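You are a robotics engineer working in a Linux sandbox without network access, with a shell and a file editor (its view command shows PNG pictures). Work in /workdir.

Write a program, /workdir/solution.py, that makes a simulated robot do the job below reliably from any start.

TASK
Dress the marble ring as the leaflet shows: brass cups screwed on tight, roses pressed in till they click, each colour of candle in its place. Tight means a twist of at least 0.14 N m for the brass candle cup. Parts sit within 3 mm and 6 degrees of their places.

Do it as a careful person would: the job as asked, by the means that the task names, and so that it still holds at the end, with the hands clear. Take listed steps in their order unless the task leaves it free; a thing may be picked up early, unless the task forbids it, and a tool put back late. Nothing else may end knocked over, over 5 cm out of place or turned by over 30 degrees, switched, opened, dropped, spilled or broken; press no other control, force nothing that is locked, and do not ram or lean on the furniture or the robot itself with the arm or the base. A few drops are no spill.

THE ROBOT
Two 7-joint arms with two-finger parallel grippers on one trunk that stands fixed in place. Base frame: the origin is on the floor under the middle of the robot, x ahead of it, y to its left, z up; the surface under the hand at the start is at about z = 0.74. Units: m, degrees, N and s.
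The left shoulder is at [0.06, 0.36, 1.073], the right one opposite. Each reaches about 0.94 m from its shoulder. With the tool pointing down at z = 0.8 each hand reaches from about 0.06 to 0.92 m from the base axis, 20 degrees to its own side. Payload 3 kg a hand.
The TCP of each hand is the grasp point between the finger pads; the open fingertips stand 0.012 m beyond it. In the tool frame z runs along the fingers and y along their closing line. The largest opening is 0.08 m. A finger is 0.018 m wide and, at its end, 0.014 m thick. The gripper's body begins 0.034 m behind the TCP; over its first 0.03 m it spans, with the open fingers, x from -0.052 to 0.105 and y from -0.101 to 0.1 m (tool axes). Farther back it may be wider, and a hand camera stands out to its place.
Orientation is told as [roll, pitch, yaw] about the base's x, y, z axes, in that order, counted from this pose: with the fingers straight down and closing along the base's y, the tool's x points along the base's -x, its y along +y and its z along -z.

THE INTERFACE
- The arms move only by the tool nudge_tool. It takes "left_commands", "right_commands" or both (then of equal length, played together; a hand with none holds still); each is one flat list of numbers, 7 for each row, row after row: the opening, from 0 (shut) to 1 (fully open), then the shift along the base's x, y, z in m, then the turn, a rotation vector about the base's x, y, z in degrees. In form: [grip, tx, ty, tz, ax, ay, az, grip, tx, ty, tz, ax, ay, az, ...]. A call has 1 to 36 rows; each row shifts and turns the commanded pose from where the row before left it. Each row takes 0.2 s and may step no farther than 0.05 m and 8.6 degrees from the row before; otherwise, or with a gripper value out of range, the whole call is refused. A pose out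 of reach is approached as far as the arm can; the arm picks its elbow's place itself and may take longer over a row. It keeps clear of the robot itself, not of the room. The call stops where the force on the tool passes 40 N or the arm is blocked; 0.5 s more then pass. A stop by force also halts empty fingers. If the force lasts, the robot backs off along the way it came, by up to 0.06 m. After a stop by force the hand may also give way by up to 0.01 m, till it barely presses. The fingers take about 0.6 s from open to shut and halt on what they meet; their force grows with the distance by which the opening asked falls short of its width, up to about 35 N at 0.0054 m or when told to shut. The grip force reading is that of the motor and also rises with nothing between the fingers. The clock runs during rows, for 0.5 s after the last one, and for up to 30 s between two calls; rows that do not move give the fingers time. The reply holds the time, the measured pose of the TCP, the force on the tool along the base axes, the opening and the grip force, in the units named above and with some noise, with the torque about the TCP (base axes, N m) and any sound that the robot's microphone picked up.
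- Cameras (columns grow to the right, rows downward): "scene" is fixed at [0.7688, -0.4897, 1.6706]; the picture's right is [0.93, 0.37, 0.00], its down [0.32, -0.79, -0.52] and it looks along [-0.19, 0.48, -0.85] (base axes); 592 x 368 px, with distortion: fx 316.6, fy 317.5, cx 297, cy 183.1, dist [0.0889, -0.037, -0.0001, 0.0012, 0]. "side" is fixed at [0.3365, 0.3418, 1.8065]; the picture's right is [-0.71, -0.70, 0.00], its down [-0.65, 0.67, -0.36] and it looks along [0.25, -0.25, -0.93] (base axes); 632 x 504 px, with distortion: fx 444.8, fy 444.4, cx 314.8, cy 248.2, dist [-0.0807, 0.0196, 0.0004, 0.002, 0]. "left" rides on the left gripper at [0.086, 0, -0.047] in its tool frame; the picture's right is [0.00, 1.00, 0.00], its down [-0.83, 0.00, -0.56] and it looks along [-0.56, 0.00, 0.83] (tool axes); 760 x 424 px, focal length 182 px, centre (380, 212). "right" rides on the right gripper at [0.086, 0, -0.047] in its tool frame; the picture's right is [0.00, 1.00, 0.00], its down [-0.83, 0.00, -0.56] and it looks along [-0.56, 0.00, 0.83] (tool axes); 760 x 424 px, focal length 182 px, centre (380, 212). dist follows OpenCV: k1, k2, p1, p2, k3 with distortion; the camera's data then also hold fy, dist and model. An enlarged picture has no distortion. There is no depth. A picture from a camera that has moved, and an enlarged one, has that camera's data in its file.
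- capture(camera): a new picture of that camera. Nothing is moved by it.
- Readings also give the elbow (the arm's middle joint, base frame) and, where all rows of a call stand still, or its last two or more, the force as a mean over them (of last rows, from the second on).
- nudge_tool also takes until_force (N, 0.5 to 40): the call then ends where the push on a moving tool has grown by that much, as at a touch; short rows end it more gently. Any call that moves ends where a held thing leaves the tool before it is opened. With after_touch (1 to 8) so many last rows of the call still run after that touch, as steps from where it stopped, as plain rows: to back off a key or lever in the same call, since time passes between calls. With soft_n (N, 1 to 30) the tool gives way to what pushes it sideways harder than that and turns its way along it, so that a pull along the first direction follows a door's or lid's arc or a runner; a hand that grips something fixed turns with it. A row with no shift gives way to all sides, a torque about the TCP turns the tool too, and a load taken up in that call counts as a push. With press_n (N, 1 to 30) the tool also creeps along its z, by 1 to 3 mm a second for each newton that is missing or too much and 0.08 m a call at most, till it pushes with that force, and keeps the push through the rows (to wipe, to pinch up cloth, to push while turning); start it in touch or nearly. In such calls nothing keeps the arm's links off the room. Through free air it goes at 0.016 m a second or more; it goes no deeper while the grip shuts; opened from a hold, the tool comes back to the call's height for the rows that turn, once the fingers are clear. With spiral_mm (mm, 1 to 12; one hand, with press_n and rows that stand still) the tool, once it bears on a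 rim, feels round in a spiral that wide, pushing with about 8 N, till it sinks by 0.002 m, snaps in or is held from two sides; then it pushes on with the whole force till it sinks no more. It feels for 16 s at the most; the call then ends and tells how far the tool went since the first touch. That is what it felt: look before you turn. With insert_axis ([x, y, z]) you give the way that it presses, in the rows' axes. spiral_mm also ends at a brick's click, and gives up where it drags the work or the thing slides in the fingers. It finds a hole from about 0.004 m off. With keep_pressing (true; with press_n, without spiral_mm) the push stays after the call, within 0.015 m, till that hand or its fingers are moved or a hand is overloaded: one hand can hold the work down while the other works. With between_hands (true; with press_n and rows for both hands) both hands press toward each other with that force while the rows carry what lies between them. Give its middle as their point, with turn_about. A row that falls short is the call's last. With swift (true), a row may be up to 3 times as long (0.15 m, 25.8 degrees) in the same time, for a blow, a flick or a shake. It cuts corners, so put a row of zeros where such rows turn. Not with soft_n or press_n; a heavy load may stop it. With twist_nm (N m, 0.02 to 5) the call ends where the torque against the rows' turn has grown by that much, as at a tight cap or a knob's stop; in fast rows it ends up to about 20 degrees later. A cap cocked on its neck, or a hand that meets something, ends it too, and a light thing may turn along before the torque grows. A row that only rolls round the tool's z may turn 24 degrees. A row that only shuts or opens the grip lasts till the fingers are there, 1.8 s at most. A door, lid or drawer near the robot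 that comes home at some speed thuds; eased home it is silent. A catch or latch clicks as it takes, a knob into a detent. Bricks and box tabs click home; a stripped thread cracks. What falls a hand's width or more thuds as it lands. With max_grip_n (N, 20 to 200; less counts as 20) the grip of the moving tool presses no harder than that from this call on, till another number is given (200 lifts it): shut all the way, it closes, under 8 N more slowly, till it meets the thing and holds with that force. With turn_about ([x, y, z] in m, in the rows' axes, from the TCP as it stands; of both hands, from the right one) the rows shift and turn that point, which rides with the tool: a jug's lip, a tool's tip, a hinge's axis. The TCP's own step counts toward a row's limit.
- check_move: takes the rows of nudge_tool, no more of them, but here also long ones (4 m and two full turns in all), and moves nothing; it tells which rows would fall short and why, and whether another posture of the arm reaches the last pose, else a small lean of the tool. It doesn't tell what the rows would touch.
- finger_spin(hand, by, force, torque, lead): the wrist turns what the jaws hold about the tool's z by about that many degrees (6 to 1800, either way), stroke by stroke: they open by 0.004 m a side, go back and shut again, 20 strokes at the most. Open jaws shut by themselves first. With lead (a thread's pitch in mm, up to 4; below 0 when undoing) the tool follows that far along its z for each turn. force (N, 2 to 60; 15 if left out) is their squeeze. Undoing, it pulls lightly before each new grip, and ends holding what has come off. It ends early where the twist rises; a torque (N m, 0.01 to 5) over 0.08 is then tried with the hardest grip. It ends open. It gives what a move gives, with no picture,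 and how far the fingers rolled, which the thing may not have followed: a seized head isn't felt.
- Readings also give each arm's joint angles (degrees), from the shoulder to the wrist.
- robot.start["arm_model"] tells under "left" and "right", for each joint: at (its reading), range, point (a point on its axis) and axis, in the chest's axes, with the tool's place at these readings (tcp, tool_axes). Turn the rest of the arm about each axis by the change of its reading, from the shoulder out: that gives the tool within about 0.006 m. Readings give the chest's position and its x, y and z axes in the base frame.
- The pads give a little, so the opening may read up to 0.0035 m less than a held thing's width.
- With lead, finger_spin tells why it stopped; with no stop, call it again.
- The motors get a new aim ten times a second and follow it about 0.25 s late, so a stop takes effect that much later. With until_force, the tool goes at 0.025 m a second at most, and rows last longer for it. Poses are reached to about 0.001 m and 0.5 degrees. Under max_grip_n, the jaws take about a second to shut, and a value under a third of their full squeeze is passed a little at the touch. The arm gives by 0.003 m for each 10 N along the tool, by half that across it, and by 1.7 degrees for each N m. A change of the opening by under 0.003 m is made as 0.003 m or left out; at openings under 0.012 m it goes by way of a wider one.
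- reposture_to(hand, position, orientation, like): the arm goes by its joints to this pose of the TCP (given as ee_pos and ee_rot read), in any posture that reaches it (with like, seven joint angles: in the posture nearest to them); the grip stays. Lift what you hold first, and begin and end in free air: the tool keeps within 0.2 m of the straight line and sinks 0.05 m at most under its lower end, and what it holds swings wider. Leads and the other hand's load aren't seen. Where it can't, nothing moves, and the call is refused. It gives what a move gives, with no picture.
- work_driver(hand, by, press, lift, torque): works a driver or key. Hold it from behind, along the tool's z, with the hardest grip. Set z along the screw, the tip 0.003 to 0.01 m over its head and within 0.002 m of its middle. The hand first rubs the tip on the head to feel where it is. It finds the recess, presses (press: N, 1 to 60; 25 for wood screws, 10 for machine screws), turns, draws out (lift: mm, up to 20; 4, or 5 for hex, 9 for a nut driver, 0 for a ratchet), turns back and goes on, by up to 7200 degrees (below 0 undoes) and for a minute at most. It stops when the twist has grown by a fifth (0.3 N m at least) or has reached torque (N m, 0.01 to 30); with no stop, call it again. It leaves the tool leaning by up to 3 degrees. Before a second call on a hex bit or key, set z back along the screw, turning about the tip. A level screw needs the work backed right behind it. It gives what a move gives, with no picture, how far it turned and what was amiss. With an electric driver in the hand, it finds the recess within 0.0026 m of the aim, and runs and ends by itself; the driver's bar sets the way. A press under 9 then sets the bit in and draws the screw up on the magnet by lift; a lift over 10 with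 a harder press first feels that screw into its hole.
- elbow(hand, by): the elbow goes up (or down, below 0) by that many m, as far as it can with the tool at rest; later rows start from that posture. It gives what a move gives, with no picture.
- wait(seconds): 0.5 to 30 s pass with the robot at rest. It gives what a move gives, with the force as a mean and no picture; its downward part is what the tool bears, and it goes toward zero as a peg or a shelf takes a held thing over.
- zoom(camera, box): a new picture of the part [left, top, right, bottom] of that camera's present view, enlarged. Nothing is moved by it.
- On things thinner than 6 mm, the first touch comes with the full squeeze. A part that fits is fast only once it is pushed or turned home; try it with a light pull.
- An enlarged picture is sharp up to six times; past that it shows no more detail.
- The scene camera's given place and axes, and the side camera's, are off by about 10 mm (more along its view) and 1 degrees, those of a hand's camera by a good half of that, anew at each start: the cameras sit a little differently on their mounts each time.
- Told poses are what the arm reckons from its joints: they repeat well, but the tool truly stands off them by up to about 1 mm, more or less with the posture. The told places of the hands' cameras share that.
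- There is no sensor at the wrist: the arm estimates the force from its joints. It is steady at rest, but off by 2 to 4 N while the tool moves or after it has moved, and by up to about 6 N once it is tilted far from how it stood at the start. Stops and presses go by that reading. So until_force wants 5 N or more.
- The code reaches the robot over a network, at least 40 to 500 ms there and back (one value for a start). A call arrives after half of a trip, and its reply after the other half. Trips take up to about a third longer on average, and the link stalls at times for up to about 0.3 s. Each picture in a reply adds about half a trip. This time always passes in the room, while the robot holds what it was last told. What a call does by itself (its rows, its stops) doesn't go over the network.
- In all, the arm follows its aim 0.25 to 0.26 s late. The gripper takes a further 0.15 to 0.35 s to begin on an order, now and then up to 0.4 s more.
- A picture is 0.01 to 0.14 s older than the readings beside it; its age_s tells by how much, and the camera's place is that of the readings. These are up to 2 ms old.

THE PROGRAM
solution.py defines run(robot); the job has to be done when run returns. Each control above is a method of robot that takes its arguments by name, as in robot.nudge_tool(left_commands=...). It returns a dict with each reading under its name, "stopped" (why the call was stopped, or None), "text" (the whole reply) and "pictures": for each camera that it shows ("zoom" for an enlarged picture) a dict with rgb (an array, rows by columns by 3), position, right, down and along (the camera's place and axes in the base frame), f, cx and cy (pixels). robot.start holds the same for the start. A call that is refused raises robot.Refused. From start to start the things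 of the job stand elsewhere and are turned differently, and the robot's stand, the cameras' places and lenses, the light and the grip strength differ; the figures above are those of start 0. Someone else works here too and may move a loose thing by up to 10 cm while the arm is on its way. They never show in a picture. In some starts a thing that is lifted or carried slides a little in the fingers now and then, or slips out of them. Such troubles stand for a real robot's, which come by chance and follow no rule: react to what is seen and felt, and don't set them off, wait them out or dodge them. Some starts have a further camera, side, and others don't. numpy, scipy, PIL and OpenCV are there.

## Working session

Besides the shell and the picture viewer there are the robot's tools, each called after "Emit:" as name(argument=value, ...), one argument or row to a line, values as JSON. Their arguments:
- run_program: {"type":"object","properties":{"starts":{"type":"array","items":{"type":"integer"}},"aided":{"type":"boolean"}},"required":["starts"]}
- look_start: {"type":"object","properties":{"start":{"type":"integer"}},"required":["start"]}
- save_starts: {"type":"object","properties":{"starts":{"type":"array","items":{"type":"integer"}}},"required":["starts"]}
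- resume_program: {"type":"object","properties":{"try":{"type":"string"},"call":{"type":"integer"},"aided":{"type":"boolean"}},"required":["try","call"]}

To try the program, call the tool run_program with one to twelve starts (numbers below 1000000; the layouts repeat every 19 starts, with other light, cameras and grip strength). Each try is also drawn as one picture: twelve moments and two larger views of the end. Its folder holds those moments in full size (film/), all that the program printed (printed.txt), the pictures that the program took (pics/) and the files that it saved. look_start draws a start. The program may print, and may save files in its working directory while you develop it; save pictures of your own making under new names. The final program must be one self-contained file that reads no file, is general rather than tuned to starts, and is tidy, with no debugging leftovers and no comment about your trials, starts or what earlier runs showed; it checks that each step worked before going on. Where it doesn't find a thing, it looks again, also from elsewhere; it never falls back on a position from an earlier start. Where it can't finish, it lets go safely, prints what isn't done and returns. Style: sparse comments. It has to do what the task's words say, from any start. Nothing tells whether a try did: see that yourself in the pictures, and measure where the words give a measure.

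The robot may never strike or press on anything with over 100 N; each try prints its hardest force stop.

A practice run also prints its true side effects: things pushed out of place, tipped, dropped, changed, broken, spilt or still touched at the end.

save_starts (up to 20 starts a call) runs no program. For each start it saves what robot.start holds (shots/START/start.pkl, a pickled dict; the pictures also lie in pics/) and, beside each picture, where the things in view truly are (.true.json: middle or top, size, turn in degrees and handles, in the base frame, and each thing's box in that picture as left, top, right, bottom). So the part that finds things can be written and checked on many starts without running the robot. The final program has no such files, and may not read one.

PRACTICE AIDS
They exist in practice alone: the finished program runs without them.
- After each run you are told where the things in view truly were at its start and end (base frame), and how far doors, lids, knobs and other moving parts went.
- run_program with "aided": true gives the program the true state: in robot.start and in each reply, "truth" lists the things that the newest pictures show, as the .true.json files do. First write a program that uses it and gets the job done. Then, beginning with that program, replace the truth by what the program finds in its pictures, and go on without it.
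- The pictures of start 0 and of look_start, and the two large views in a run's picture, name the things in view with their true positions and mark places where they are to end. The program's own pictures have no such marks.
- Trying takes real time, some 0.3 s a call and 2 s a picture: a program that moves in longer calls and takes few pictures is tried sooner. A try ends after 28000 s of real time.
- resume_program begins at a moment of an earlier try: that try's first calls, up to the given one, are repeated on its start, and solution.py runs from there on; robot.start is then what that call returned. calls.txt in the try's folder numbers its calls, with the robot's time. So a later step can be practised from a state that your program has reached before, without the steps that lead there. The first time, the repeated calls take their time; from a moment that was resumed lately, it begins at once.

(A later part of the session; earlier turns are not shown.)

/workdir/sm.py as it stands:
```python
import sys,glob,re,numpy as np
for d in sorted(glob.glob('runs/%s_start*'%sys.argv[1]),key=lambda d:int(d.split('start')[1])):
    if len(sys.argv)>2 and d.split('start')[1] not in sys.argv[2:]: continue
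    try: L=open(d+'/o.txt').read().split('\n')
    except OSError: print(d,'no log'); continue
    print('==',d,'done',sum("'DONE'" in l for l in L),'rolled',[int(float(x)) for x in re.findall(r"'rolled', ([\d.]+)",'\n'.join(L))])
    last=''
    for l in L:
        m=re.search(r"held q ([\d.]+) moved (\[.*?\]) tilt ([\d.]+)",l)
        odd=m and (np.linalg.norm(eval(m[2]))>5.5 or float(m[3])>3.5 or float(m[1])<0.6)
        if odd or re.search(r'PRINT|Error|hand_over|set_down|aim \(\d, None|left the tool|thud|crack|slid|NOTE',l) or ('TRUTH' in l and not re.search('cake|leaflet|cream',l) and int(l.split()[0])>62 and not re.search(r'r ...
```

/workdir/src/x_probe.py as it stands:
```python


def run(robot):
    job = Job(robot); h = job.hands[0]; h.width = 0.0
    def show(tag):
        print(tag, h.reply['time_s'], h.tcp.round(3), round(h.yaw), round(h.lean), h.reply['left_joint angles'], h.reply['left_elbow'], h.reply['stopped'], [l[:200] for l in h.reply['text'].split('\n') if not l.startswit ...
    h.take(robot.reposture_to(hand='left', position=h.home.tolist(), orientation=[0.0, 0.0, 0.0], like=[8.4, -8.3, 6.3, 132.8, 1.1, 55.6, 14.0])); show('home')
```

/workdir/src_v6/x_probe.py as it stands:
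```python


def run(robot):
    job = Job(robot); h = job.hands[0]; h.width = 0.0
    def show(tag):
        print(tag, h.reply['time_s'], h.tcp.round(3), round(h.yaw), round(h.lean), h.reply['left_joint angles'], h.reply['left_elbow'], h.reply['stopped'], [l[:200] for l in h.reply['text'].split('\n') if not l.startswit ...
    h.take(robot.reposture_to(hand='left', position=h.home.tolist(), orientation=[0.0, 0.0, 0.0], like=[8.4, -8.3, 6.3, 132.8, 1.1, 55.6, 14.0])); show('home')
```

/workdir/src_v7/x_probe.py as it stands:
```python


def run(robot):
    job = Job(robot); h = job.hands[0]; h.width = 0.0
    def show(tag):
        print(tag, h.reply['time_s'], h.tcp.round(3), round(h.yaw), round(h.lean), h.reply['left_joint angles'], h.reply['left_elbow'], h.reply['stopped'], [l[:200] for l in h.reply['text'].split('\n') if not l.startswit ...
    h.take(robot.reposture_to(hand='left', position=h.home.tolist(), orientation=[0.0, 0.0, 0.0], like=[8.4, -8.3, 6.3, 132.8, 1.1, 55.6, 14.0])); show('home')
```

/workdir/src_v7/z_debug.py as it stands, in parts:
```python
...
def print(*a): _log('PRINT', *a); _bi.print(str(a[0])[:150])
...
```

View /workdir/runs/044_start303/film.png

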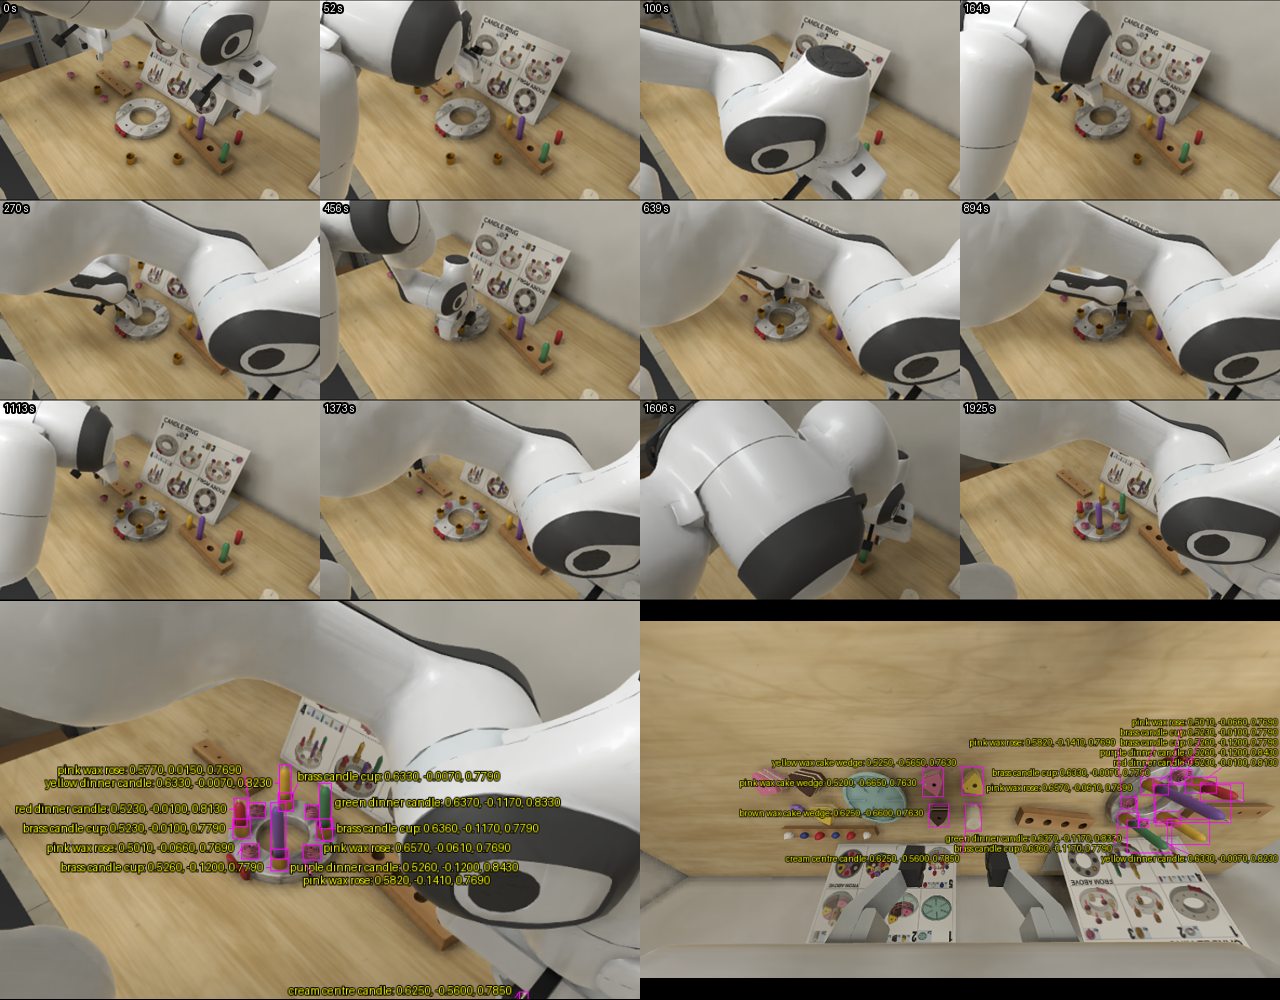

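Emit:
run_program(
  starts=[312,313,314,315,316,317,318],
  aided=false,
)

```text
start 312: the program ran to its end; ended at 1322 s after 647 calls; force stops 0; side effects: none; picture: runs/045_start312/film.png
truly, at the start (base frame, m): red dinner candle middle [0.513, -0.141, 0.776], turned 8.0 degrees; yellow dinner candle middle [0.632, -0.118, 0.796], turned -91.0 degrees; green dinner candle middle [0.63, -0.286, 0.806], turned -91.0 degrees; purple dinner candle middle [0.632, -0.174, 0.816], turned -91.0 degrees; brass candle cup middle [0.414, -0.097, 0.755], turned -38.0 degrees; brass candle cup middle [0.449, 0.242, 0.755], turned 138.0 degrees; brass candle cup middle [0.762, -0.209, 0.755], turned 108.0 degrees; brass candle cup middle [0.442, -0.176, 0.755], turned 106.0 degrees; pink wax rose middle [0.527, 0.36, 0.757], turned 88.0 degrees; pink wax rose middle [0.708, 0.215, 0.757], turned 30.0 degrees; pink wax rose middle [0.457, 0.363, 0.757], turned -34.0 degrees; pink wax rose middle [0.388, 0.113, 0.757], turned 128.0 degrees; cream centre candle middle [0.625, -0.46, 0.785], turned -90.0 degrees; candle block middle [0.631, -0.202, 0.757], turned -91.0 degrees; yellow wax cake wedge middle [0.525, -0.465, 0.763], turned 110.0 degrees; pink wax cake wedge middle [0.52, -0.565, 0.763], turned 80.0 degrees
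truly, at the end (base frame, m): red dinner candle middle [0.527, 0.093, 0.813], turned -58.0 degrees; yellow dinner candle middle [0.638, 0.094, 0.823], turned -161.0 degrees; green dinner candle middle [0.64, -0.016, 0.833], turned -123.0 degrees; purple dinner candle middle [0.529, -0.017, 0.843], turned -138.0 degrees; brass candle cup middle [0.64, -0.015, 0.779], turned 16.0 degrees; brass candle cup middle [0.638, 0.095, 0.779], turned 144.0 degrees; brass candle cup middle [0.529, -0.017, 0.779], turned 100.0 degrees; brass candle cup middle [0.528, 0.093, 0.779], turned 124.0 degrees; pink wax rose middle [0.585, -0.039, 0.769], turned -105.0 degrees; pink wax rose middle [0.662, 0.04, 0.769], turned -66.0 degrees; pink wax rose middle [0.506, 0.038, 0.769], turned -116.0 degrees; pink wax rose middle [0.582, 0.117, 0.769], turned 125.0 degrees; pink wax cake wedge middle [0.52, -0.565, 0.763], turned 80.0 degrees; yellow wax cake wedge middle [0.525, -0.465, 0.763], turned 110.0 degrees; teal cake stand middle [0.57, -0.72, 0.758], turned -90.0 degrees; brown wax cake wedge middle [0.625, -0.56, 0.763], turned 60.0 degrees
The ring is dressed.

start 313: the program ran to its end; ended at 1215 s after 635 calls; force stops 0; side effects: none; picture: runs/045_start313/film.png
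truly, at the start (base frame, m): red dinner candle middle [0.492, 0.114, 0.776], turned 53.0 degrees; yellow dinner candle middle [0.512, -0.092, 0.796], turned -60.0 degrees; green dinner candle middle [0.596, -0.237, 0.806], turned -60.0 degrees; purple dinner candle middle [0.54, -0.14, 0.816], turned -60.0 degrees; brass candle cup middle [0.497, 0.406, 0.755], turned -3.0 degrees; brass candle cup middle [0.578, 0.366, 0.755], turned -157.0 degrees; brass candle cup middle [0.675, -0.252, 0.755], turned -132.0 degrees; brass candle cup middle [0.583, -0.317, 0.755], turned -166.0 degrees; pink wax rose middle [0.761, 0.491, 0.757], turned 41.0 degrees; pink wax rose middle [0.612, 0.246, 0.757], turned -155.0 degrees; pink wax rose middle [0.526, 0.264, 0.757], turned 57.0 degrees; pink wax rose middle [0.782, 0.224, 0.757], turned 55.0 degrees; candle block middle [0.554, -0.165, 0.757], turned -60.0 degrees; rose rack middle [0.68, 0.35, 0.75], turned -90.0 degrees; yellow wax cake wedge middle [0.575, -0.415, 0.763], turned 110.0 degrees; cream centre candle middle [0.675, -0.41, 0.785], turned -90.0 degrees
truly, at the end (base frame, m): red dinner candle middle [0.577, 0.143, 0.813], turned 55.0 degrees; yellow dinner candle middle [0.687, 0.139, 0.823], turned -29.0 degrees; green dinner candle middle [0.683, 0.028, 0.833], turned -56.0 degrees; purple dinner candle middle [0.573, 0.033, 0.843], turned -37.0 degrees; brass candle cup middle [0.687, 0.139, 0.779], turned -3.0 degrees; brass candle cup middle [0.577, 0.143, 0.779], turned -160.0 degrees; brass candle cup middle [0.683, 0.029, 0.779], turned -152.0 degrees; brass candle cup middle [0.572, 0.033, 0.779], turned -98.0 degrees; pink wax rose middle [0.633, 0.164, 0.769], turned 31.0 degrees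; pink wax rose middle [0.708, 0.083, 0.769], turned 63.0 degrees; pink wax rose middle [0.627, 0.008, 0.769], turned 60.0 degrees; pink wax rose middle [0.552, 0.089, 0.769], turned 22.0 degrees; pink wax cake wedge middle [0.57, -0.515, 0.763], turned 80.0 degrees; teal cake stand middle [0.62, -0.67, 0.758], turned -90.0 degrees; yellow wax cake wedge middle [0.575, -0.415, 0.763], turned 110.0 degrees; brown wax cake wedge middle [0.675, -0.51, 0.763], turned 60.0 degrees
The ring is dressed.

start 314: the program ran to its end; ended at 1672 s after 840 calls; force stops 0; side effects: none; picture: runs/045_start314/film.png
truly, at the start (base frame, m): red dinner candle middle [0.491, -0.435, 0.776], turned 18.0 degrees; yellow dinner candle middle [0.619, -0.338, 0.796], turned -93.0 degrees; green dinner candle middle [0.61, -0.506, 0.806], turned -93.0 degrees; purple dinner candle middle [0.616, -0.394, 0.816], turned -93.0 degrees; brass candle cup middle [0.529, 0.234, 0.755], turned 14.0 degrees; brass candle cup middle [0.446, 0.309, 0.755], turned 74.0 degrees; brass candle cup middle [0.434, -0.003, 0.755], turned 140.0 degrees; brass candle cup middle [0.446, -0.348, 0.755], turned -75.0 degrees; pink wax rose middle [0.535, 0.091, 0.757], turned 152.0 degrees; pink wax rose middle [0.765, 0.164, 0.757], turned 89.0 degrees; pink wax rose middle [0.699, 0.091, 0.757], turned -127.0 degrees; pink wax rose middle [0.476, 0.166, 0.757], turned 13.0 degrees; rose rack middle [0.63, 0.15, 0.75], turned -90.0 degrees; marble ring middle [0.584, -0.11, 0.756], turned -90.0 degrees; candle block middle [0.614, -0.422, 0.757], turned -93.0 degrees; yellow wax cake wedge middle [0.525, -0.615, 0.763], turned 110.0 degrees
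truly, at the end (base frame, m): red dinner candle middle [0.526, -0.055, 0.813], turned 16.0 degrees; yellow dinner candle middle [0.635, -0.053, 0.823], turned -128.0 degrees; green dinner candle middle [0.638, -0.164, 0.833], turned -125.0 degrees; purple dinner candle middle [0.527, -0.165, 0.843], turned -142.0 degrees; brass candle cup middle [0.525, -0.055, 0.779], turned 16.0 degrees; brass candle cup middle [0.635, -0.053, 0.779], turned 80.0 degrees; brass candle cup middle [0.527, -0.165, 0.779], turned 148.0 degrees; brass candle cup middle [0.637, -0.163, 0.779], turned -60.0 degrees; pink wax rose middle [0.583, -0.187, 0.769], turned -58.0 degrees; pink wax rose middle [0.503, -0.11, 0.769], turned 34.0 degrees; pink wax rose middle [0.659, -0.108, 0.769], turned 137.0 degrees; pink wax rose middle [0.58, -0.031, 0.769], turned 6.0 degrees; yellow wax cake wedge middle [0.525, -0.615, 0.763], turned 110.0 degrees; pink wax cake wedge middle [0.52, -0.715, 0.763], turned 80.0 degrees; cream centre candle middle [0.625, -0.61, 0.785], turned -90.0 degrees; brown wax cake wedge middle [0.625, -0.71, 0.763], turned 60.0 degrees
Setback: the rose is not where it was.
The ring is dressed.

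start 315: the program ran to its end; ended at 1385 s after 743 calls; force stops 1, the hardest at 40 N; side effects: none; picture: runs/045_start315/film.png
truly, at the start (base frame, m): red dinner candle middle [0.695, -0.41, 0.776], turned 7.0 degrees; yellow dinner candle middle [0.621, -0.235, 0.796], turned -113.0 degrees; green dinner candle middle [0.555, -0.39, 0.806], turned -113.0 degrees; purple dinner candle middle [0.599, -0.287, 0.816], turned -113.0 degrees; brass candle cup middle [0.524, 0.085, 0.755], turned -130.0 degrees; brass candle cup middle [0.694, 0.145, 0.755], turned 57.0 degrees; brass candle cup middle [0.341, -0.284, 0.755], turned 79.0 degrees; brass candle cup middle [0.464, -0.217, 0.755], turned 16.0 degrees; pink wax rose middle [0.384, 0.077, 0.757], turned 150.0 degrees; pink wax rose middle [0.494, 0.288, 0.757], turned -95.0 degrees; pink wax rose middle [0.493, 0.174, 0.757], turned 149.0 degrees; pink wax rose middle [0.709, 0.254, 0.757], turned -164.0 degrees; yellow wax cake wedge middle [0.525, -0.565, 0.763], turned 110.0 degrees; candle block middle [0.588, -0.312, 0.757], turned -113.0 degrees; cream centre candle middle [0.625, -0.56, 0.785], turned -90.0 degrees; marble ring middle [0.584, -0.06, 0.756], turned -90.0 degrees
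truly, at the end (base frame, m): red dinner candle middle [0.528, -0.003, 0.813], turned 9.0 degrees; yellow dinner candle middle [0.637, -0.007, 0.823], turned -104.0 degrees; green dinner candle middle [0.634, -0.117, 0.833], turned -139.0 degrees; purple dinner candle middle [0.524, -0.113, 0.843], turned -132.0 degrees; brass candle cup middle [0.634, -0.116, 0.779], turned -70.0 degrees; brass candle cup middle [0.637, -0.006, 0.779], turned 57.0 degrees; brass candle cup middle [0.527, -0.003, 0.779], turned 122.0 degrees; brass candle cup middle [0.524, -0.113, 0.779], turned 20.0 degrees; pink wax rose middle [0.578, -0.138, 0.769], turned -37.0 degrees; pink wax rose middle [0.583, 0.018, 0.769], turned -103.0 degrees; pink wax rose middle [0.502, -0.057, 0.769], turned 64.0 degrees; pink wax rose middle [0.658, -0.062, 0.769], turned 80.0 degrees; yellow wax cake wedge middle [0.525, -0.565, 0.763], turned 110.0 degrees; pink wax cake wedge middle [0.52, -0.665, 0.763], turned 80.0 degrees; cream centre candle middle [0.625, -0.56, 0.785], turned -90.0 degrees; brown wax cake wedge middle [0.625, -0.66, 0.763], turned 60.0 degrees
Setback: the green candle did not come up.
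Setback: the purple candle did not come up.
The ring is dressed.

start 316: the program ran to its end; ended at 1847 s after 874 calls; force stops 0; side effects: none; picture: runs/045_start316/film.png
truly, at the start (base frame, m): red dinner candle middle [0.707, -0.22, 0.776], turned 33.0 degrees; yellow dinner candle middle [0.612, -0.24, 0.796], turned -82.0 degrees; green dinner candle middle [0.636, -0.406, 0.806], turned -82.0 degrees; purple dinner candle middle [0.62, -0.295, 0.816], turned -82.0 degrees; brass candle cup middle [0.621, 0.275, 0.755], turned 4.0 degrees; brass candle cup middle [0.441, 0.263, 0.755], turned 175.0 degrees; brass candle cup middle [0.432, -0.07, 0.755], turned 152.0 degrees; brass candle cup middle [0.756, -0.432, 0.755], turned -36.0 degrees; pink wax rose middle [0.448, 0.118, 0.757], turned -13.0 degrees; pink wax rose middle [0.766, 0.12, 0.757], turned -83.0 degrees; pink wax rose middle [0.609, 0.21, 0.757], turned 101.0 degrees; pink wax rose middle [0.437, 0.201, 0.757], turned 110.0 degrees; candle block middle [0.624, -0.323, 0.757], turned -82.0 degrees; cream centre candle middle [0.675, -0.56, 0.785], turned -90.0 degrees; yellow wax cake wedge middle [0.575, -0.565, 0.763], turned 110.0 degrees; marble ring middle [0.634, -0.06, 0.756], turned -90.0 degrees
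truly, at the end (base frame, m): red dinner candle middle [0.579, -0.006, 0.813], turned 101.0 degrees; yellow dinner candle middle [0.691, -0.008, 0.823], turned -34.0 degrees; green dinner candle middle [0.688, -0.117, 0.833], turned -55.0 degrees; purple dinner candle middle [0.578, -0.116, 0.843], turned -3.0 degrees; brass candle cup middle [0.578, -0.116, 0.779], turned 41.0 degrees; brass candle cup middle [0.69, -0.008, 0.779], turned 116.0 degrees; brass candle cup middle [0.688, -0.118, 0.779], turned 158.0 degrees; brass candle cup middle [0.58, -0.005, 0.779], turned -25.0 degrees; pink wax rose middle [0.712, -0.063, 0.769], turned 85.0 degrees; pink wax rose middle [0.635, 0.016, 0.769], turned -86.0 degrees; pink wax rose middle [0.632, -0.14, 0.769], turned 121.0 degrees; pink wax rose middle [0.556, -0.06, 0.769], turned 47.0 degrees; yellow wax cake wedge middle [0.575, -0.565, 0.763], turned 110.0 degrees; pink wax cake wedge middle [0.57, -0.665, 0.763], turned 80.0 degrees; cream centre candle middle [0.675, -0.56, 0.785], turned -90.0 degrees; brown wax cake wedge middle [0.675, -0.66, 0.763], turned 60.0 degrees
Setback: the right hand was stopped on its way: stopped in row 4 (right hand): the held thing left the tool; the commanded pose is now the measured one.
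Setback: the left hand was stopped on its way: stopped in row 4 (left hand): the held thing left the tool; the commanded pose is now the measured one.
The ring is dressed.

start 317: the program ran to its end; ended at 1339 s after 645 calls; force stops 1, the hardest at 40 N; side effects: none; picture: runs/045_start317/film.png
truly, at the start (base frame, m): red dinner candle middle [0.53, -0.399, 0.776], turned 35.0 degrees; yellow dinner candle middle [0.657, -0.246, 0.796], turned -92.0 degrees; green dinner candle middle [0.652, -0.414, 0.806], turned -92.0 degrees; purple dinner candle middle [0.655, -0.302, 0.816], turned -92.0 degrees; brass candle cup middle [0.503, 0.137, 0.755], turned 5.0 degrees; brass candle cup middle [0.386, 0.084, 0.755], turned -134.0 degrees; brass candle cup middle [0.736, -0.213, 0.755], turned 153.0 degrees; brass candle cup middle [0.459, -0.3, 0.755], turned 93.0 degrees; pink wax rose middle [0.662, 0.356, 0.757], turned 20.0 degrees; pink wax rose middle [0.437, -0.006, 0.757], turned -52.0 degrees; pink wax rose middle [0.561, 0.116, 0.757], turned 47.0 degrees; pink wax rose middle [0.623, 0.089, 0.757], turned -167.0 degrees; yellow wax cake wedge middle [0.575, -0.565, 0.763], turned 110.0 degrees; candle block middle [0.654, -0.33, 0.757], turned -92.0 degrees; cream centre candle middle [0.675, -0.56, 0.785], turned -90.0 degrees; marble ring middle [0.634, -0.06, 0.756], turned -90.0 degrees
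truly, at the end (base frame, m): red dinner candle middle [0.578, -0.008, 0.813], turned 34.0 degrees; yellow dinner candle middle [0.689, -0.008, 0.823], turned -73.0 degrees; green dinner candle middle [0.688, -0.119, 0.833], turned -121.0 degrees; purple dinner candle middle [0.578, -0.119, 0.843], turned -138.0 degrees; brass candle cup middle [0.688, -0.007, 0.779], turned 7.0 degrees; brass candle cup middle [0.578, -0.008, 0.779], turned -133.0 degrees; brass candle cup middle [0.688, -0.118, 0.779], turned 179.0 degrees; brass candle cup middle [0.578, -0.118, 0.779], turned 97.0 degrees; pink wax rose middle [0.555, -0.063, 0.769], turned -5.0 degrees; pink wax rose middle [0.633, -0.141, 0.769], turned 111.0 degrees; pink wax rose middle [0.633, 0.015, 0.769], turned 43.0 degrees; pink wax rose middle [0.711, -0.063, 0.769], turned -81.0 degrees; yellow wax cake wedge middle [0.575, -0.565, 0.763], turned 110.0 degrees; pink wax cake wedge middle [0.57, -0.665, 0.763], turned 80.0 degrees; cream centre candle middle [0.675, -0.56, 0.785], turned -90.0 degrees; brown wax cake wedge middle [0.675, -0.66, 0.763], turned 60.0 degrees
The ring is dressed.

start 318: the program ran to its end; ended at 1237 s after 641 calls; force stops 0; side effects: none; picture: runs/045_start318/film.png
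truly, at the start (base frame, m): red dinner candle middle [0.611, -0.317, 0.776], turned 88.0 degrees; yellow dinner candle middle [0.69, -0.298, 0.796], turned -91.0 degrees; green dinner candle middle [0.686, -0.466, 0.806], turned -91.0 degrees; purple dinner candle middle [0.689, -0.354, 0.816], turned -91.0 degrees; brass candle cup middle [0.51, 0.098, 0.755], turned 159.0 degrees; brass candle cup middle [0.748, 0.085, 0.755], turned 98.0 degrees; brass candle cup middle [0.605, -0.265, 0.755], turned 25.0 degrees; brass candle cup middle [0.496, -0.347, 0.755], turned -180.0 degrees; pink wax rose middle [0.568, 0.092, 0.757], turned 177.0 degrees; pink wax rose middle [0.773, 0.189, 0.757], turned -59.0 degrees; pink wax rose middle [0.589, 0.039, 0.757], turned 53.0 degrees; pink wax rose middle [0.481, 0.012, 0.757], turned -141.0 degrees; rose rack middle [0.68, 0.15, 0.75], turned -90.0 degrees; marble ring middle [0.634, -0.11, 0.756], turned -90.0 degrees; candle block middle [0.688, -0.382, 0.757], turned -91.0 degrees
truly, at the end (base frame, m): red dinner candle middle [0.581, -0.052, 0.813], turned 124.0 degrees; yellow dinner candle middle [0.691, -0.055, 0.823], turned -82.0 degrees; green dinner candle middle [0.689, -0.166, 0.833], turned -120.0 degrees; purple dinner candle middle [0.579, -0.162, 0.843], turned -136.0 degrees; brass candle cup middle [0.581, -0.053, 0.779], turned 162.0 degrees; brass candle cup middle [0.691, -0.055, 0.779], turned 78.0 degrees; brass candle cup middle [0.689, -0.165, 0.779], turned -65.0 degrees; brass candle cup middle [0.578, -0.163, 0.779], turned -179.0 degrees; pink wax rose middle [0.633, -0.187, 0.769], turned 172.0 degrees; pink wax rose middle [0.636, -0.031, 0.769], turned -69.0 degrees; pink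 wax rose middle [0.557, -0.107, 0.769], turned -176.0 degrees; pink wax rose middle [0.713, -0.111, 0.769], turned -47.0 degrees; yellow wax cake wedge middle [0.575, -0.615, 0.763], turned 110.0 degrees; pink wax cake wedge middle [0.57, -0.715, 0.763], turned 80.0 degrees; cream centre candle middle [0.675, -0.61, 0.785], turned -90.0 degrees; brown wax cake wedge middle [0.675, -0.71, 0.763], turned 60.0 degrees
The ring is dressed.
```

```bash
cd /workdir; tail -32 runs/034_start208/solution.py; for s in 303 310; do grep -n finger_spin runs/044_start$s/calls.txt | tail -1; done
```

```text
            print("The ring is dressed.")


def run(robot):
    job = Job(robot)
    try:
        job.dress()
    finally:
        job.finish()


def run(robot):
    job = Job(robot)
    def cups(h):
        return [t for t in robot.capture(camera=h.side)['truth'] if 'cup' in t['name']]
    def up(h): h.go(level(h.tcp, 0.95))
    for h in job.hands: up(h); job.park(h)
    h = job.hands[0]; h.width = 0.047
    h.go([0.5, 0.0, 1.05], 0.0, 0.0)
    found = [np.array(t['centre']) for t in cups(h) if abs(t['centre'][2] - 0.779) < 0.003]
    for c in found:
        def now():
            t = min(cups(h), key=lambda t: gap(t['centre'], c)); return t
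        h.go(level(c, 0.9), -30.0, 0.0); out = []
        for tq in (0.14, 0.16, 0.18, 0.2, 0.23):
            t = now(); c = np.array(t['centre']); y0 = t['yaw']
            h.play(h.rolls(-30.0)); h.settle(level(c, 0.784), -30.0, 0.0)
            r = h.take(robot.finger_spin(hand='left', by=-40, force=60, torque=tq, lead=-1))
            t = now(); out.append((tq, 'held' if r['stopped'] and abs(wrap(t['yaw'] - y0)) < 10 else 'LOOSE', round(wrap(t['yaw'] - y0))))
            if out[-1][1] == 'LOOSE': break
        print(c.round(3).tolist(), out)
        h.go(level(h.tcp, 0.9))
382:382 1016.2 s finger_spin
398:398 879.9 s finger_spin
```

```bash
cd /workdir; cmp solution.py final_v2.py && echo same; (echo; echo; tail -21 runs/034_start208/solution.py) > src/x_probe.py; head -5 src/x_probe.py; sh mk.sh x_probe.py
```

```text
same


def run(robot):
    job = Job(robot)
    def cups(h):
1546 solution.py
```

Emit:
resume_program(
  try="044_start303",
  call=382,
  aided=true,
)

```text
start 303: the program ran to its end; ended at 1302 s after 94 calls; force stops 0; side effects: none; picture: runs/046_start303/film.png
truly, at the start (base frame, m): red dinner candle middle [0.766, -0.37, 0.776], turned 89.0 degrees; yellow dinner candle middle [0.668, -0.227, 0.796], turned -98.0 degrees; green dinner candle middle [0.645, -0.394, 0.806], turned -98.0 degrees; purple dinner candle middle [0.66, -0.283, 0.816], turned -98.0 degrees; brass candle cup middle [0.81, 0.227, 0.755], turned 180.0 degrees; brass candle cup middle [0.548, 0.198, 0.755], turned 19.0 degrees; brass candle cup middle [0.55, -0.287, 0.755], turned -71.0 degrees; brass candle cup middle [0.435, -0.185, 0.755], turned -133.0 degrees; pink wax rose middle [0.698, 0.102, 0.757], turned -40.0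 degrees; pink wax rose middle [0.513, 0.366, 0.757], turned -28.0 degrees; pink wax rose middle [0.536, 0.127, 0.757], turned 125.0 degrees; pink wax rose middle [0.761, 0.276, 0.757], turned -95.0 degrees; candle block middle [0.656, -0.31, 0.757], turned -98.0 degrees; marble ring middle [0.584, -0.06, 0.756], turned -90.0 degrees; cream centre candle middle [0.625, -0.56, 0.785], turned -90.0 degrees; yellow wax cake wedge middle [0.525, -0.565, 0.763], turned 110.0 degrees
truly, at the end (base frame, m): red dinner candle middle [0.766, -0.37, 0.776], turned 89.0 degrees; yellow dinner candle middle [0.668, -0.227, 0.796], turned -98.0 degrees; green dinner candle middle [0.645, -0.394, 0.806], turned -98.0 degrees; purple dinner candle middle [0.66, -0.283, 0.816], turned -98.0 degrees; brass candle cup middle [0.636, -0.117, 0.779], turned -130.0 degrees; brass candle cup middle [0.633, -0.007, 0.779], turned 39.0 degrees; brass candle cup middle [0.526, -0.12, 0.779], turned -19.0 degrees; brass candle cup middle [0.523, -0.01, 0.779], turned -80.0 degrees; pink wax rose middle [0.698, 0.102, 0.757], turned -40.0 degrees; pink wax rose middle [0.513, 0.366, 0.757], turned -28.0 degrees; pink wax rose middle [0.536, 0.127, 0.757], turned 125.0 degrees; pink wax rose middle [0.761, 0.276, 0.757], turned -95.0 degrees; marble ring middle [0.573, -0.064, 0.756], turned -88.0 degrees; yellow wax cake wedge middle [0.525, -0.565, 0.763], turned 110.0 degrees; pink wax cake wedge middle [0.52, -0.665, 0.763], turned 80.0 degrees; cream centre candle middle [0.625, -0.56, 0.785], turned -90.0 degrees
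[0.636, -0.117, 0.779] [(0.14, 'held', 1), (0.16, 'held', 3), (0.18, 'held', 2), (0.2, 'LOOSE', 40)]
[0.633, -0.007, 0.779] [(0.14, 'held', 3), (0.16, 'held', 3), (0.18, 'held', 3), (0.2, 'LOOSE', 41)]
[0.526, -0.12, 0.779] [(0.14, 'held', 3), (0.16, 'held', 1), (0.18, 'held', 2), (0.2, 'LOOSE', 40)]
[0.523, -0.01, 0.779] [(0.14, 'held', 2), (0.16, 'held', 2), (0.18, 'held', 4), (0.2, 'LOOSE', 40)]
```

Emit:
resume_program(
  try="044_start310",
  call=398,
  aided=true,
)

```text
start 310: the program ran to its end; ended at 1136 s after 91 calls; force stops 0; side effects: none; picture: runs/047_start310/film.png
truly, at the start (base frame, m): red dinner candle middle [0.47, -0.21, 0.776], turned 98.0 degrees; yellow dinner candle middle [0.644, -0.257, 0.796], turned -98.0 degrees; green dinner candle middle [0.62, -0.423, 0.806], turned -98.0 degrees; purple dinner candle middle [0.636, -0.312, 0.816], turned -98.0 degrees; brass candle cup middle [0.759, 0.133, 0.755], turned 36.0 degrees; brass candle cup middle [0.42, 0.098, 0.755], turned 93.0 degrees; brass candle cup middle [0.437, -0.399, 0.755], turned 22.0 degrees; brass candle cup middle [0.51, -0.323, 0.755], turned 121.0 degrees; pink wax rose middle [0.52, 0.326, 0.757], turned -5.0 degrees; pink wax rose middle [0.787, 0.251, 0.757], turned 126.0 degrees; pink wax rose middle [0.706, 0.17, 0.757], turned 96.0 degrees; pink wax rose middle [0.513, 0.126, 0.757], turned 104.0 degrees; candle block middle [0.632, -0.34, 0.757], turned -98.0 degrees; marble ring middle [0.584, -0.06, 0.756], turned -90.0 degrees; rose rack middle [0.63, 0.2, 0.75], turned -90.0 degrees; yellow wax cake wedge middle [0.525, -0.565, 0.763], turned 110.0 degrees
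truly, at the end (base frame, m): red dinner candle middle [0.47, -0.21, 0.776], turned 98.0 degrees; yellow dinner candle middle [0.644, -0.257, 0.796], turned -98.0 degrees; green dinner candle middle [0.62, -0.423, 0.806], turned -98.0 degrees; purple dinner candle middle [0.636, -0.312, 0.816], turned -98.0 degrees; brass candle cup middle [0.634, -0.007, 0.779], turned 98.0 degrees; brass candle cup middle [0.524, -0.005, 0.779], turned 148.0 degrees; brass candle cup middle [0.632, -0.117, 0.779], turned 69.0 degrees; brass candle cup middle [0.522, -0.115, 0.779], turned -171.0 degrees; pink wax rose middle [0.52, 0.326, 0.757], turned -5.0 degrees; pink wax rose middle [0.787, 0.251, 0.757], turned 126.0 degrees; pink wax rose middle [0.706, 0.17, 0.757], turned 96.0 degrees; pink wax rose middle [0.513, 0.126, 0.757], turned 104.0 degrees; marble ring middle [0.571, -0.061, 0.756], turned -91.0 degrees; yellow wax cake wedge middle [0.525, -0.565, 0.763], turned 110.0 degrees; pink wax cake wedge middle [0.52, -0.665, 0.763], turned 80.0 degrees; cream centre candle middle [0.625, -0.56, 0.785], turned -90.0 degrees
[0.634, -0.007, 0.779] [(0.14, 'held', 2), (0.16, 'held', 2), (0.18, 'held', 4), (0.2, 'LOOSE', 40)]
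[0.524, -0.004, 0.779] [(0.14, 'held', 2), (0.16, 'held', 2), (0.18, 'held', 5), (0.2, 'LOOSE', 40)]
[0.632, -0.117, 0.779] [(0.14, 'held', 2), (0.16, 'held', 3), (0.18, 'held', 2), (0.2, 'LOOSE', 40)]
[0.522, -0.115, 0.779] [(0.14, 'held', 2), (0.16, 'held', 1), (0.18, 'held', 2), (0.2, 'held', 3), (0.23, 'LOOSE', 40)]
```

```bash
cd /workdir; sh mk.sh z_debug.py
```

```text
1632 solution.py
```

Emit:
run_program(
  starts=[307,310,315,317],
  aided=true,
)

```text
start 307: the program ran to its end; ended at 1310 s after 653 calls; force stops 0; side effects: none; picture: runs/048_start307/film.png
truly, at the start (base frame, m): red dinner candle middle [0.708, -0.231, 0.776], turned -47.0 degrees; yellow dinner candle middle [0.601, -0.17, 0.796], turned -85.0 degrees; green dinner candle middle [0.617, -0.338, 0.806], turned -85.0 degrees; purple dinner candle middle [0.607, -0.226, 0.816], turned -85.0 degrees; brass candle cup middle [0.43, 0.23, 0.755], turned 50.0 degrees; brass candle cup middle [0.675, 0.451, 0.755], turned -155.0 degrees; brass candle cup middle [0.747, -0.356, 0.755], turned -140.0 degrees; brass candle cup middle [0.516, -0.252, 0.755], turned 70.0 degrees; pink wax rose middle [0.486, 0.275, 0.757], turned 13.0 degrees; pink wax rose middle [0.814, 0.317, 0.757], turned -21.0 degrees; pink wax rose middle [0.499, 0.222, 0.757], turned -94.0 degrees; pink wax rose middle [0.733, 0.143, 0.757], turned -26.0 degrees; marble ring middle [0.584, -0.01, 0.756], turned -90.0 degrees; rose rack middle [0.63, 0.25, 0.75], turned -90.0 degrees; yellow wax cake wedge middle [0.525, -0.515, 0.763], turned 110.0 degrees; candle block middle [0.609, -0.254, 0.757], turned -85.0 degrees
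truly, at the end (base frame, m): red dinner candle middle [0.526, 0.052, 0.813], turned -11.0 degrees; yellow dinner candle middle [0.637, 0.048, 0.823], turned -109.0 degrees; green dinner candle middle [0.633, -0.062, 0.833], turned -54.0 degrees; purple dinner candle middle [0.523, -0.058, 0.843], turned -41.0 degrees; brass candle cup middle [0.636, 0.049, 0.779], turned 53.0 degrees; brass candle cup middle [0.526, 0.052, 0.779], turned -150.0 degrees; brass candle cup middle [0.633, -0.062, 0.779], turned -160.0 degrees; brass candle cup middle [0.523, -0.058, 0.779], turned 67.0 degrees; pink wax rose middle [0.577, -0.083, 0.769], turned -97.0 degrees; pink wax rose middle [0.582, 0.073, 0.769], turned -32.0 degrees; pink wax rose middle [0.501, -0.002, 0.769], turned -111.0 degrees; pink wax rose middle [0.657, -0.007, 0.769], turned -109.0 degrees; pink wax cake wedge middle [0.52, -0.615, 0.763], turned 80.0 degrees; yellow wax cake wedge middle [0.525, -0.515, 0.763], turned 110.0 degrees; cream centre candle middle [0.625, -0.51, 0.785], turned -90.0 degrees; brown wax cake wedge middle [0.625, -0.61, 0.763], turned 60.0 degrees
The ring is dressed.

start 310: the program ran to its end; ended at 1438 s after 730 calls; force stops 0; side effects: none; picture: runs/048_start310/film.png
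truly, at the start (base frame, m): red dinner candle middle [0.47, -0.21, 0.776], turned 98.0 degrees; yellow dinner candle middle [0.644, -0.257, 0.796], turned -98.0 degrees; green dinner candle middle [0.62, -0.423, 0.806], turned -98.0 degrees; purple dinner candle middle [0.636, -0.312, 0.816], turned -98.0 degrees; brass candle cup middle [0.759, 0.133, 0.755], turned 36.0 degrees; brass candle cup middle [0.42, 0.098, 0.755], turned 93.0 degrees; brass candle cup middle [0.437, -0.399, 0.755], turned 22.0 degrees; brass candle cup middle [0.51, -0.323, 0.755], turned 121.0 degrees; pink wax rose middle [0.52, 0.326, 0.757], turned -5.0 degrees; pink wax rose middle [0.787, 0.251, 0.757], turned 126.0 degrees; pink wax rose middle [0.706, 0.17, 0.757], turned 96.0 degrees; pink wax rose middle [0.513, 0.126, 0.757], turned 104.0 degrees; candle block middle [0.632, -0.34, 0.757], turned -98.0 degrees; marble ring middle [0.584, -0.06, 0.756], turned -90.0 degrees; rose rack middle [0.63, 0.2, 0.75], turned -90.0 degrees; yellow wax cake wedge middle [0.525, -0.565, 0.763], turned 110.0 degrees
truly, at the end (base frame, m): red dinner candle middle [0.525, -0.005, 0.813], turned -163.0 degrees; yellow dinner candle middle [0.635, -0.007, 0.823], turned -62.0 degrees; green dinner candle middle [0.633, -0.118, 0.833], turned -124.0 degrees; purple dinner candle middle [0.523, -0.116, 0.843], turned -145.0 degrees; brass candle cup middle [0.635, -0.007, 0.779], turned 45.0 degrees; brass candle cup middle [0.525, -0.005, 0.779], turned 97.0 degrees; brass candle cup middle [0.523, -0.116, 0.779], turned 23.0 degrees; brass candle cup middle [0.633, -0.117, 0.779], turned 134.0 degrees; pink wax rose middle [0.501, -0.06, 0.769], turned -86.0 degrees; pink wax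 rose middle [0.58, 0.017, 0.769], turned 117.0 degrees; pink wax rose middle [0.657, -0.063, 0.769], turned -2.0 degrees; pink wax rose middle [0.578, -0.139, 0.769], turned 107.0 degrees; yellow wax cake wedge middle [0.525, -0.565, 0.763], turned 110.0 degrees; pink wax cake wedge middle [0.52, -0.665, 0.763], turned 80.0 degrees; cream centre candle middle [0.625, -0.56, 0.785], turned -90.0 degrees; brown wax cake wedge middle [0.625, -0.66, 0.763], turned 60.0 degrees
Setback: the right hand was stopped on its way: stopped in row 4 (right hand): the held thing left the tool; the commanded pose is now the measured on
The ring is dressed.

start 315: the program ran to its end; ended at 1158 s after 621 calls; force stops 0; side effects: none; picture: runs/048_start315/film.png
truly, at the start (base frame, m): red dinner candle middle [0.695, -0.41, 0.776], turned 7.0 degrees; yellow dinner candle middle [0.621, -0.235, 0.796], turned -113.0 degrees; green dinner candle middle [0.555, -0.39, 0.806], turned -113.0 degrees; purple dinner candle middle [0.599, -0.287, 0.816], turned -113.0 degrees; brass candle cup middle [0.524, 0.085, 0.755], turned -130.0 degrees; brass candle cup middle [0.694, 0.145, 0.755], turned 57.0 degrees; brass candle cup middle [0.341, -0.284, 0.755], turned 79.0 degrees; brass candle cup middle [0.464, -0.217, 0.755], turned 16.0 degrees; pink wax rose middle [0.384, 0.077, 0.757], turned 150.0 degrees; pink wax rose middle [0.494, 0.288, 0.757], turned -95.0 degrees; pink wax rose middle [0.493, 0.174, 0.757], turned 149.0 degrees; pink wax rose middle [0.709, 0.254, 0.757], turned -164.0 degrees; yellow wax cake wedge middle [0.525, -0.565, 0.763], turned 110.0 degrees; candle block middle [0.588, -0.312, 0.757], turned -113.0 degrees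; cream centre candle middle [0.625, -0.56, 0.785], turned -90.0 degrees; marble ring middle [0.584, -0.06, 0.756], turned -90.0 degrees
truly, at the end (base frame, m): red dinner candle middle [0.535, -0.008, 0.813], turned 8.0 degrees; yellow dinner candle middle [0.644, -0.008, 0.823], turned -99.0 degrees; green dinner candle middle [0.644, -0.119, 0.833], turned -122.0 degrees; purple dinner candle middle [0.533, -0.119, 0.843], turned -138.0 degrees; brass candle cup middle [0.643, -0.119, 0.779], turned -70.0 degrees; brass candle cup middle [0.644, -0.009, 0.779], turned 52.0 degrees; brass candle cup middle [0.534, -0.008, 0.779], turned 122.0 degrees; brass candle cup middle [0.533, -0.118, 0.779], turned 21.0 degrees; pink wax rose middle [0.588, -0.142, 0.769], turned -43.0 degrees; pink wax rose middle [0.511, -0.063, 0.769], turned -179.0 degrees; pink wax rose middle [0.589, 0.014, 0.769], turned 139.0 degrees; pink wax rose middle [0.667, -0.064, 0.769], turned 75.0 degrees; yellow wax cake wedge middle [0.525, -0.565, 0.763], turned 110.0 degrees; pink wax cake wedge middle [0.52, -0.665, 0.763], turned 80.0 degrees; cream centre candle middle [0.625, -0.56, 0.785], turned -90.0 degrees; brown wax cake wedge middle [0.625, -0.66, 0.763], turned 60.0 degrees
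The ring is dressed.

start 317: the program ran to its end; ended at 1299 s after 623 calls; force stops 0; side effects: none; picture: runs/048_start317/film.png
truly, at the start (base frame, m): red dinner candle middle [0.53, -0.399, 0.776], turned 35.0 degrees; yellow dinner candle middle [0.657, -0.246, 0.796], turned -92.0 degrees; green dinner candle middle [0.652, -0.414, 0.806], turned -92.0 degrees; purple dinner candle middle [0.655, -0.302, 0.816], turned -92.0 degrees; brass candle cup middle [0.503, 0.137, 0.755], turned 5.0 degrees; brass candle cup middle [0.386, 0.084, 0.755], turned -134.0 degrees; brass candle cup middle [0.736, -0.213, 0.755], turned 153.0 degrees; brass candle cup middle [0.459, -0.3, 0.755], turned 93.0 degrees; pink wax rose middle [0.662, 0.356, 0.757], turned 20.0 degrees; pink wax rose middle [0.437, -0.006, 0.757], turned -52.0 degrees; pink wax rose middle [0.561, 0.116, 0.757], turned 47.0 degrees; pink wax rose middle [0.623, 0.089, 0.757], turned -167.0 degrees; yellow wax cake wedge middle [0.575, -0.565, 0.763], turned 110.0 degrees; candle block middle [0.654, -0.33, 0.757], turned -92.0 degrees; cream centre candle middle [0.675, -0.56, 0.785], turned -90.0 degrees; marble ring middle [0.634, -0.06, 0.756], turned -90.0 degrees
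truly, at the end (base frame, m): red dinner candle middle [0.579, -0.004, 0.813], turned 34.0 degrees; yellow dinner candle middle [0.689, -0.003, 0.823], turned -69.0 degrees; green dinner candle middle [0.689, -0.114, 0.833], turned -120.0 degrees; purple dinner candle middle [0.58, -0.114, 0.843], turned -137.0 degrees; brass candle cup middle [0.689, -0.004, 0.779], turned 7.0 degrees; brass candle cup middle [0.579, -0.004, 0.779], turned -132.0 degrees; brass candle cup middle [0.689, -0.114, 0.779], turned 174.0 degrees; brass candle cup middle [0.579, -0.114, 0.779], turned 97.0 degrees; pink wax rose middle [0.712, -0.059, 0.769], turned -47.0 degrees; pink wax rose middle [0.634, -0.137, 0.769], turned 110.0 degrees; pink wax rose middle [0.556, -0.059, 0.769], turned -37.0 degrees; pink wax rose middle [0.634, 0.019, 0.769], turned 143.0 degrees; yellow wax cake wedge middle [0.575, -0.565, 0.763], turned 110.0 degrees; pink wax cake wedge middle [0.57, -0.665, 0.763], turned 80.0 degrees; cream centre candle middle [0.675, -0.56, 0.785], turned -90.0 degrees; brown wax cake wedge middle [0.675, -0.66, 0.763], turned 60.0 degrees
The ring is dressed.
```

```bash
cd /workdir; cp final_v2.py solution.py; grep -H "passed its limit" runs/048_*/o.txt | cut -c1-260; python sm.py 048 | grep -v "NOTE joints\|NOTE any" | cut -c1-170
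```

```text
== runs/048_start307 done 12 rolled [1080, 1080, 1080, 1097]
329  716 fit cup held q 0.92 moved [-0.1, 0.4, -0.4] tilt 4.1 ('err', [1.3, 0.4, -0.1], 0)
653 1310 PRINT The ring is dressed.
== runs/048_start310 done 12 rolled [1080, 1093, 1107, 1080]
245  535 fit cup held q 0.88 moved [0.0, -0.1, -1.3] tilt 3.6 ('err', [0.5, 0.6, -1.7], 0)
539 1140 TRUTH red dinner candle [0.468, -0.252, 0.751] 90 -180.0
539 1140    nudge r {} [472.2, -197.3, 857.3] [0.0, -0.1, -0.1] F [0.7, 2.0, -0.8] o 0.0  stopped in row 4 (right hand): the held thing left the tool; the comma 
539 1140 hover TROUBLE the right hand was stopped on its way: stopped in row 4 (right hand): the held thing left the tool; the commanded pose is now the measured one
539 1140 insert TROUBLE the right hand was stopped on its way: stopped in row 4 (right hand): the held thing left the tool; the commanded pose is now the measured one
539 1140 PRINT Setback: the right hand was stopped on its way: stopped in row 4 (right hand): the held thing left the tool; the commanded pose is now the measured one.
548 1156 set_down ([477.0, 152.0, 760.0], 0)
609 1264 set_down ([461.0, 152.0, 750.0], 90)
730 1438 PRINT The ring is dressed.
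== runs/048_start315 done 12 rolled [1080, 1073, 1080, 1080]
621 1158 PRINT The ring is dressed.
== runs/048_start317 done 12 rolled [1080, 1080, 1114, 1080]
623 1299 PRINT The ring is dressed.
```

```bash
cd /workdir; cat > solution.py <<'E'
def run(robot):
    print([l[:400] for l in robot.start.get('text', '').split('\n') if 'stop' in l], robot.start.get('stopped'))
E
python - <<'E'
import re
for d in ('044_start307','044_start310','045_start315','045_start317','045_start318'):
    L=[l.split() for l in open(f'runs/{d}/calls.txt') if l[0].isdigit()]
    last=max(i for i,l in enumerate(L) if l[3]=='finger_spin')
    out=[]
    for i in range(last,len(L)-4):
        # check_move, travel, zoom, settle, press 10, press 20
        if L[i][3]=='zoom' and all(L[i+k][3]=='nudge_tool' for k in (1,2,3,4)):
            ts=[round(float(L[i+k][1])-float(L[i+k-1][1]),1) for k in range(1,6) if i+k<len(L)]
            if any(3.4<t<5.5 for t in ts[1:3]) and ts[0]<2.2 and L[i-1][3]=='nudge_tool' and L[i-2][3] in('check_move','nudge_tool'): out.append((int(L[i][0]),ts))
    print(d,len(L),out)
E
```

```text
044_start307 816 [(535, [1.4, 3.7, 1.2, 1.1, 0.7]), (571, [1.5, 3.7, 2.7, 1.2, 5.0]), (605, [1.4, 1.2, 3.7, 2.7, 1.1]), (639, [1.5, 3.7, 2.7, 1.2, 0.8])]
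044_start310 697 [(432, [1.5, 3.7, 2.7, 1.1, 5.6]), (470, [1.5, 3.7, 2.7, 1.3, 0.5]), (503, [1.5, 3.7, 1.2, 1.1, 4.2]), (540, [1.4, 3.7, 2.7, 1.1, 0.8])]
045_start315 743 [(420, [1.3, 3.6, 2.6, 1.1, 0.5]), (452, [1.4, 3.6, 1.3, 1.0, 0.4]), (486, [1.3, 3.6, 2.6, 2.7, 1.1]), (519, [1.3, 3.6, 2.6, 1.0, 0.7])]
045_start317 645 [(427, [1.6, 3.9, 1.4, 1.2, 0.7]), (459, [1.7, 3.8, 2.8, 1.2, 0.6]), (493, [1.6, 3.8, 2.9, 1.2, 0.5])]
045_start318 641 [(434, [1.4, 3.7, 2.7, 1.1, 0.5]), (497, [1.4, 1.1, 3.7, 2.7, 1.1]), (528, [1.4, 1.1, 3.7, 2.6, 1.1])]
```

Emit:
resume_program(
  try="045_start317",
  call=645,
)

```text
start 317: the program ran to its end; ended at 1339 s after 0 calls; force stops 1, the hardest at 40 N; side effects: none; picture: runs/049_start317/film.png
truly, at the start (base frame, m): red dinner candle middle [0.53, -0.399, 0.776], turned 35.0 degrees; yellow dinner candle middle [0.657, -0.246, 0.796], turned -92.0 degrees; green dinner candle middle [0.652, -0.414, 0.806], turned -92.0 degrees; purple dinner candle middle [0.655, -0.302, 0.816], turned -92.0 degrees; brass candle cup middle [0.503, 0.137, 0.755], turned 5.0 degrees; brass candle cup middle [0.386, 0.084, 0.755], turned -134.0 degrees; brass candle cup middle [0.736, -0.213, 0.755], turned 153.0 degrees; brass candle cup middle [0.459, -0.3, 0.755], turned 93.0 degrees; pink wax rose middle [0.662, 0.356, 0.757], turned 20.0 degrees; pink wax rose middle [0.437, -0.006, 0.757], turned -52.0 degrees; pink wax rose middle [0.561, 0.116, 0.757], turned 47.0 degrees; pink wax rose middle [0.623, 0.089, 0.757], turned -167.0 degrees; yellow wax cake wedge middle [0.575, -0.565, 0.763], turned 110.0 degrees; candle block middle [0.654, -0.33, 0.757], turned -92.0 degrees; cream centre candle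 middle [0.675, -0.56, 0.785], turned -90.0 degrees; marble ring middle [0.634, -0.06, 0.756], turned -90.0 degrees
truly, at the end (base frame, m): red dinner candle middle [0.578, -0.008, 0.813], turned 34.0 degrees; yellow dinner candle middle [0.689, -0.008, 0.823], turned -73.0 degrees; green dinner candle middle [0.688, -0.119, 0.833], turned -121.0 degrees; purple dinner candle middle [0.578, -0.119, 0.843], turned -138.0 degrees; brass candle cup middle [0.688, -0.007, 0.779], turned 7.0 degrees; brass candle cup middle [0.578, -0.008, 0.779], turned -133.0 degrees; brass candle cup middle [0.688, -0.118, 0.779], turned 179.0 degrees; brass candle cup middle [0.578, -0.118, 0.779], turned 97.0 degrees; pink wax rose middle [0.555, -0.063, 0.769], turned -5.0 degrees; pink wax rose middle [0.633, -0.141, 0.769], turned 111.0 degrees; pink wax rose middle [0.633, 0.015, 0.769], turned 43.0 degrees; pink wax rose middle [0.711, -0.063, 0.769], turned -81.0 degrees; yellow wax cake wedge middle [0.575, -0.565, 0.763], turned 110.0 degrees; pink wax cake wedge middle [0.57, -0.665, 0.763], turned 80.0 degrees; cream centre candle middle [0.675, -0.56, 0.785], turned -90.0 degrees; brown wax cake wedge middle [0.675, -0.66, 0.763], turned 60.0 degrees
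['stops so far: 1, the hardest at 40 N'] None
```

```bash
cd /workdir; cat > solution.py <<'E'
def run(robot):
    print([l[:130] for l in robot.start.get('text', '').split('\n') if 'stop' in l or 'heard' in l or '_ee_pos' in l])
E
```

```text
(no output)
```

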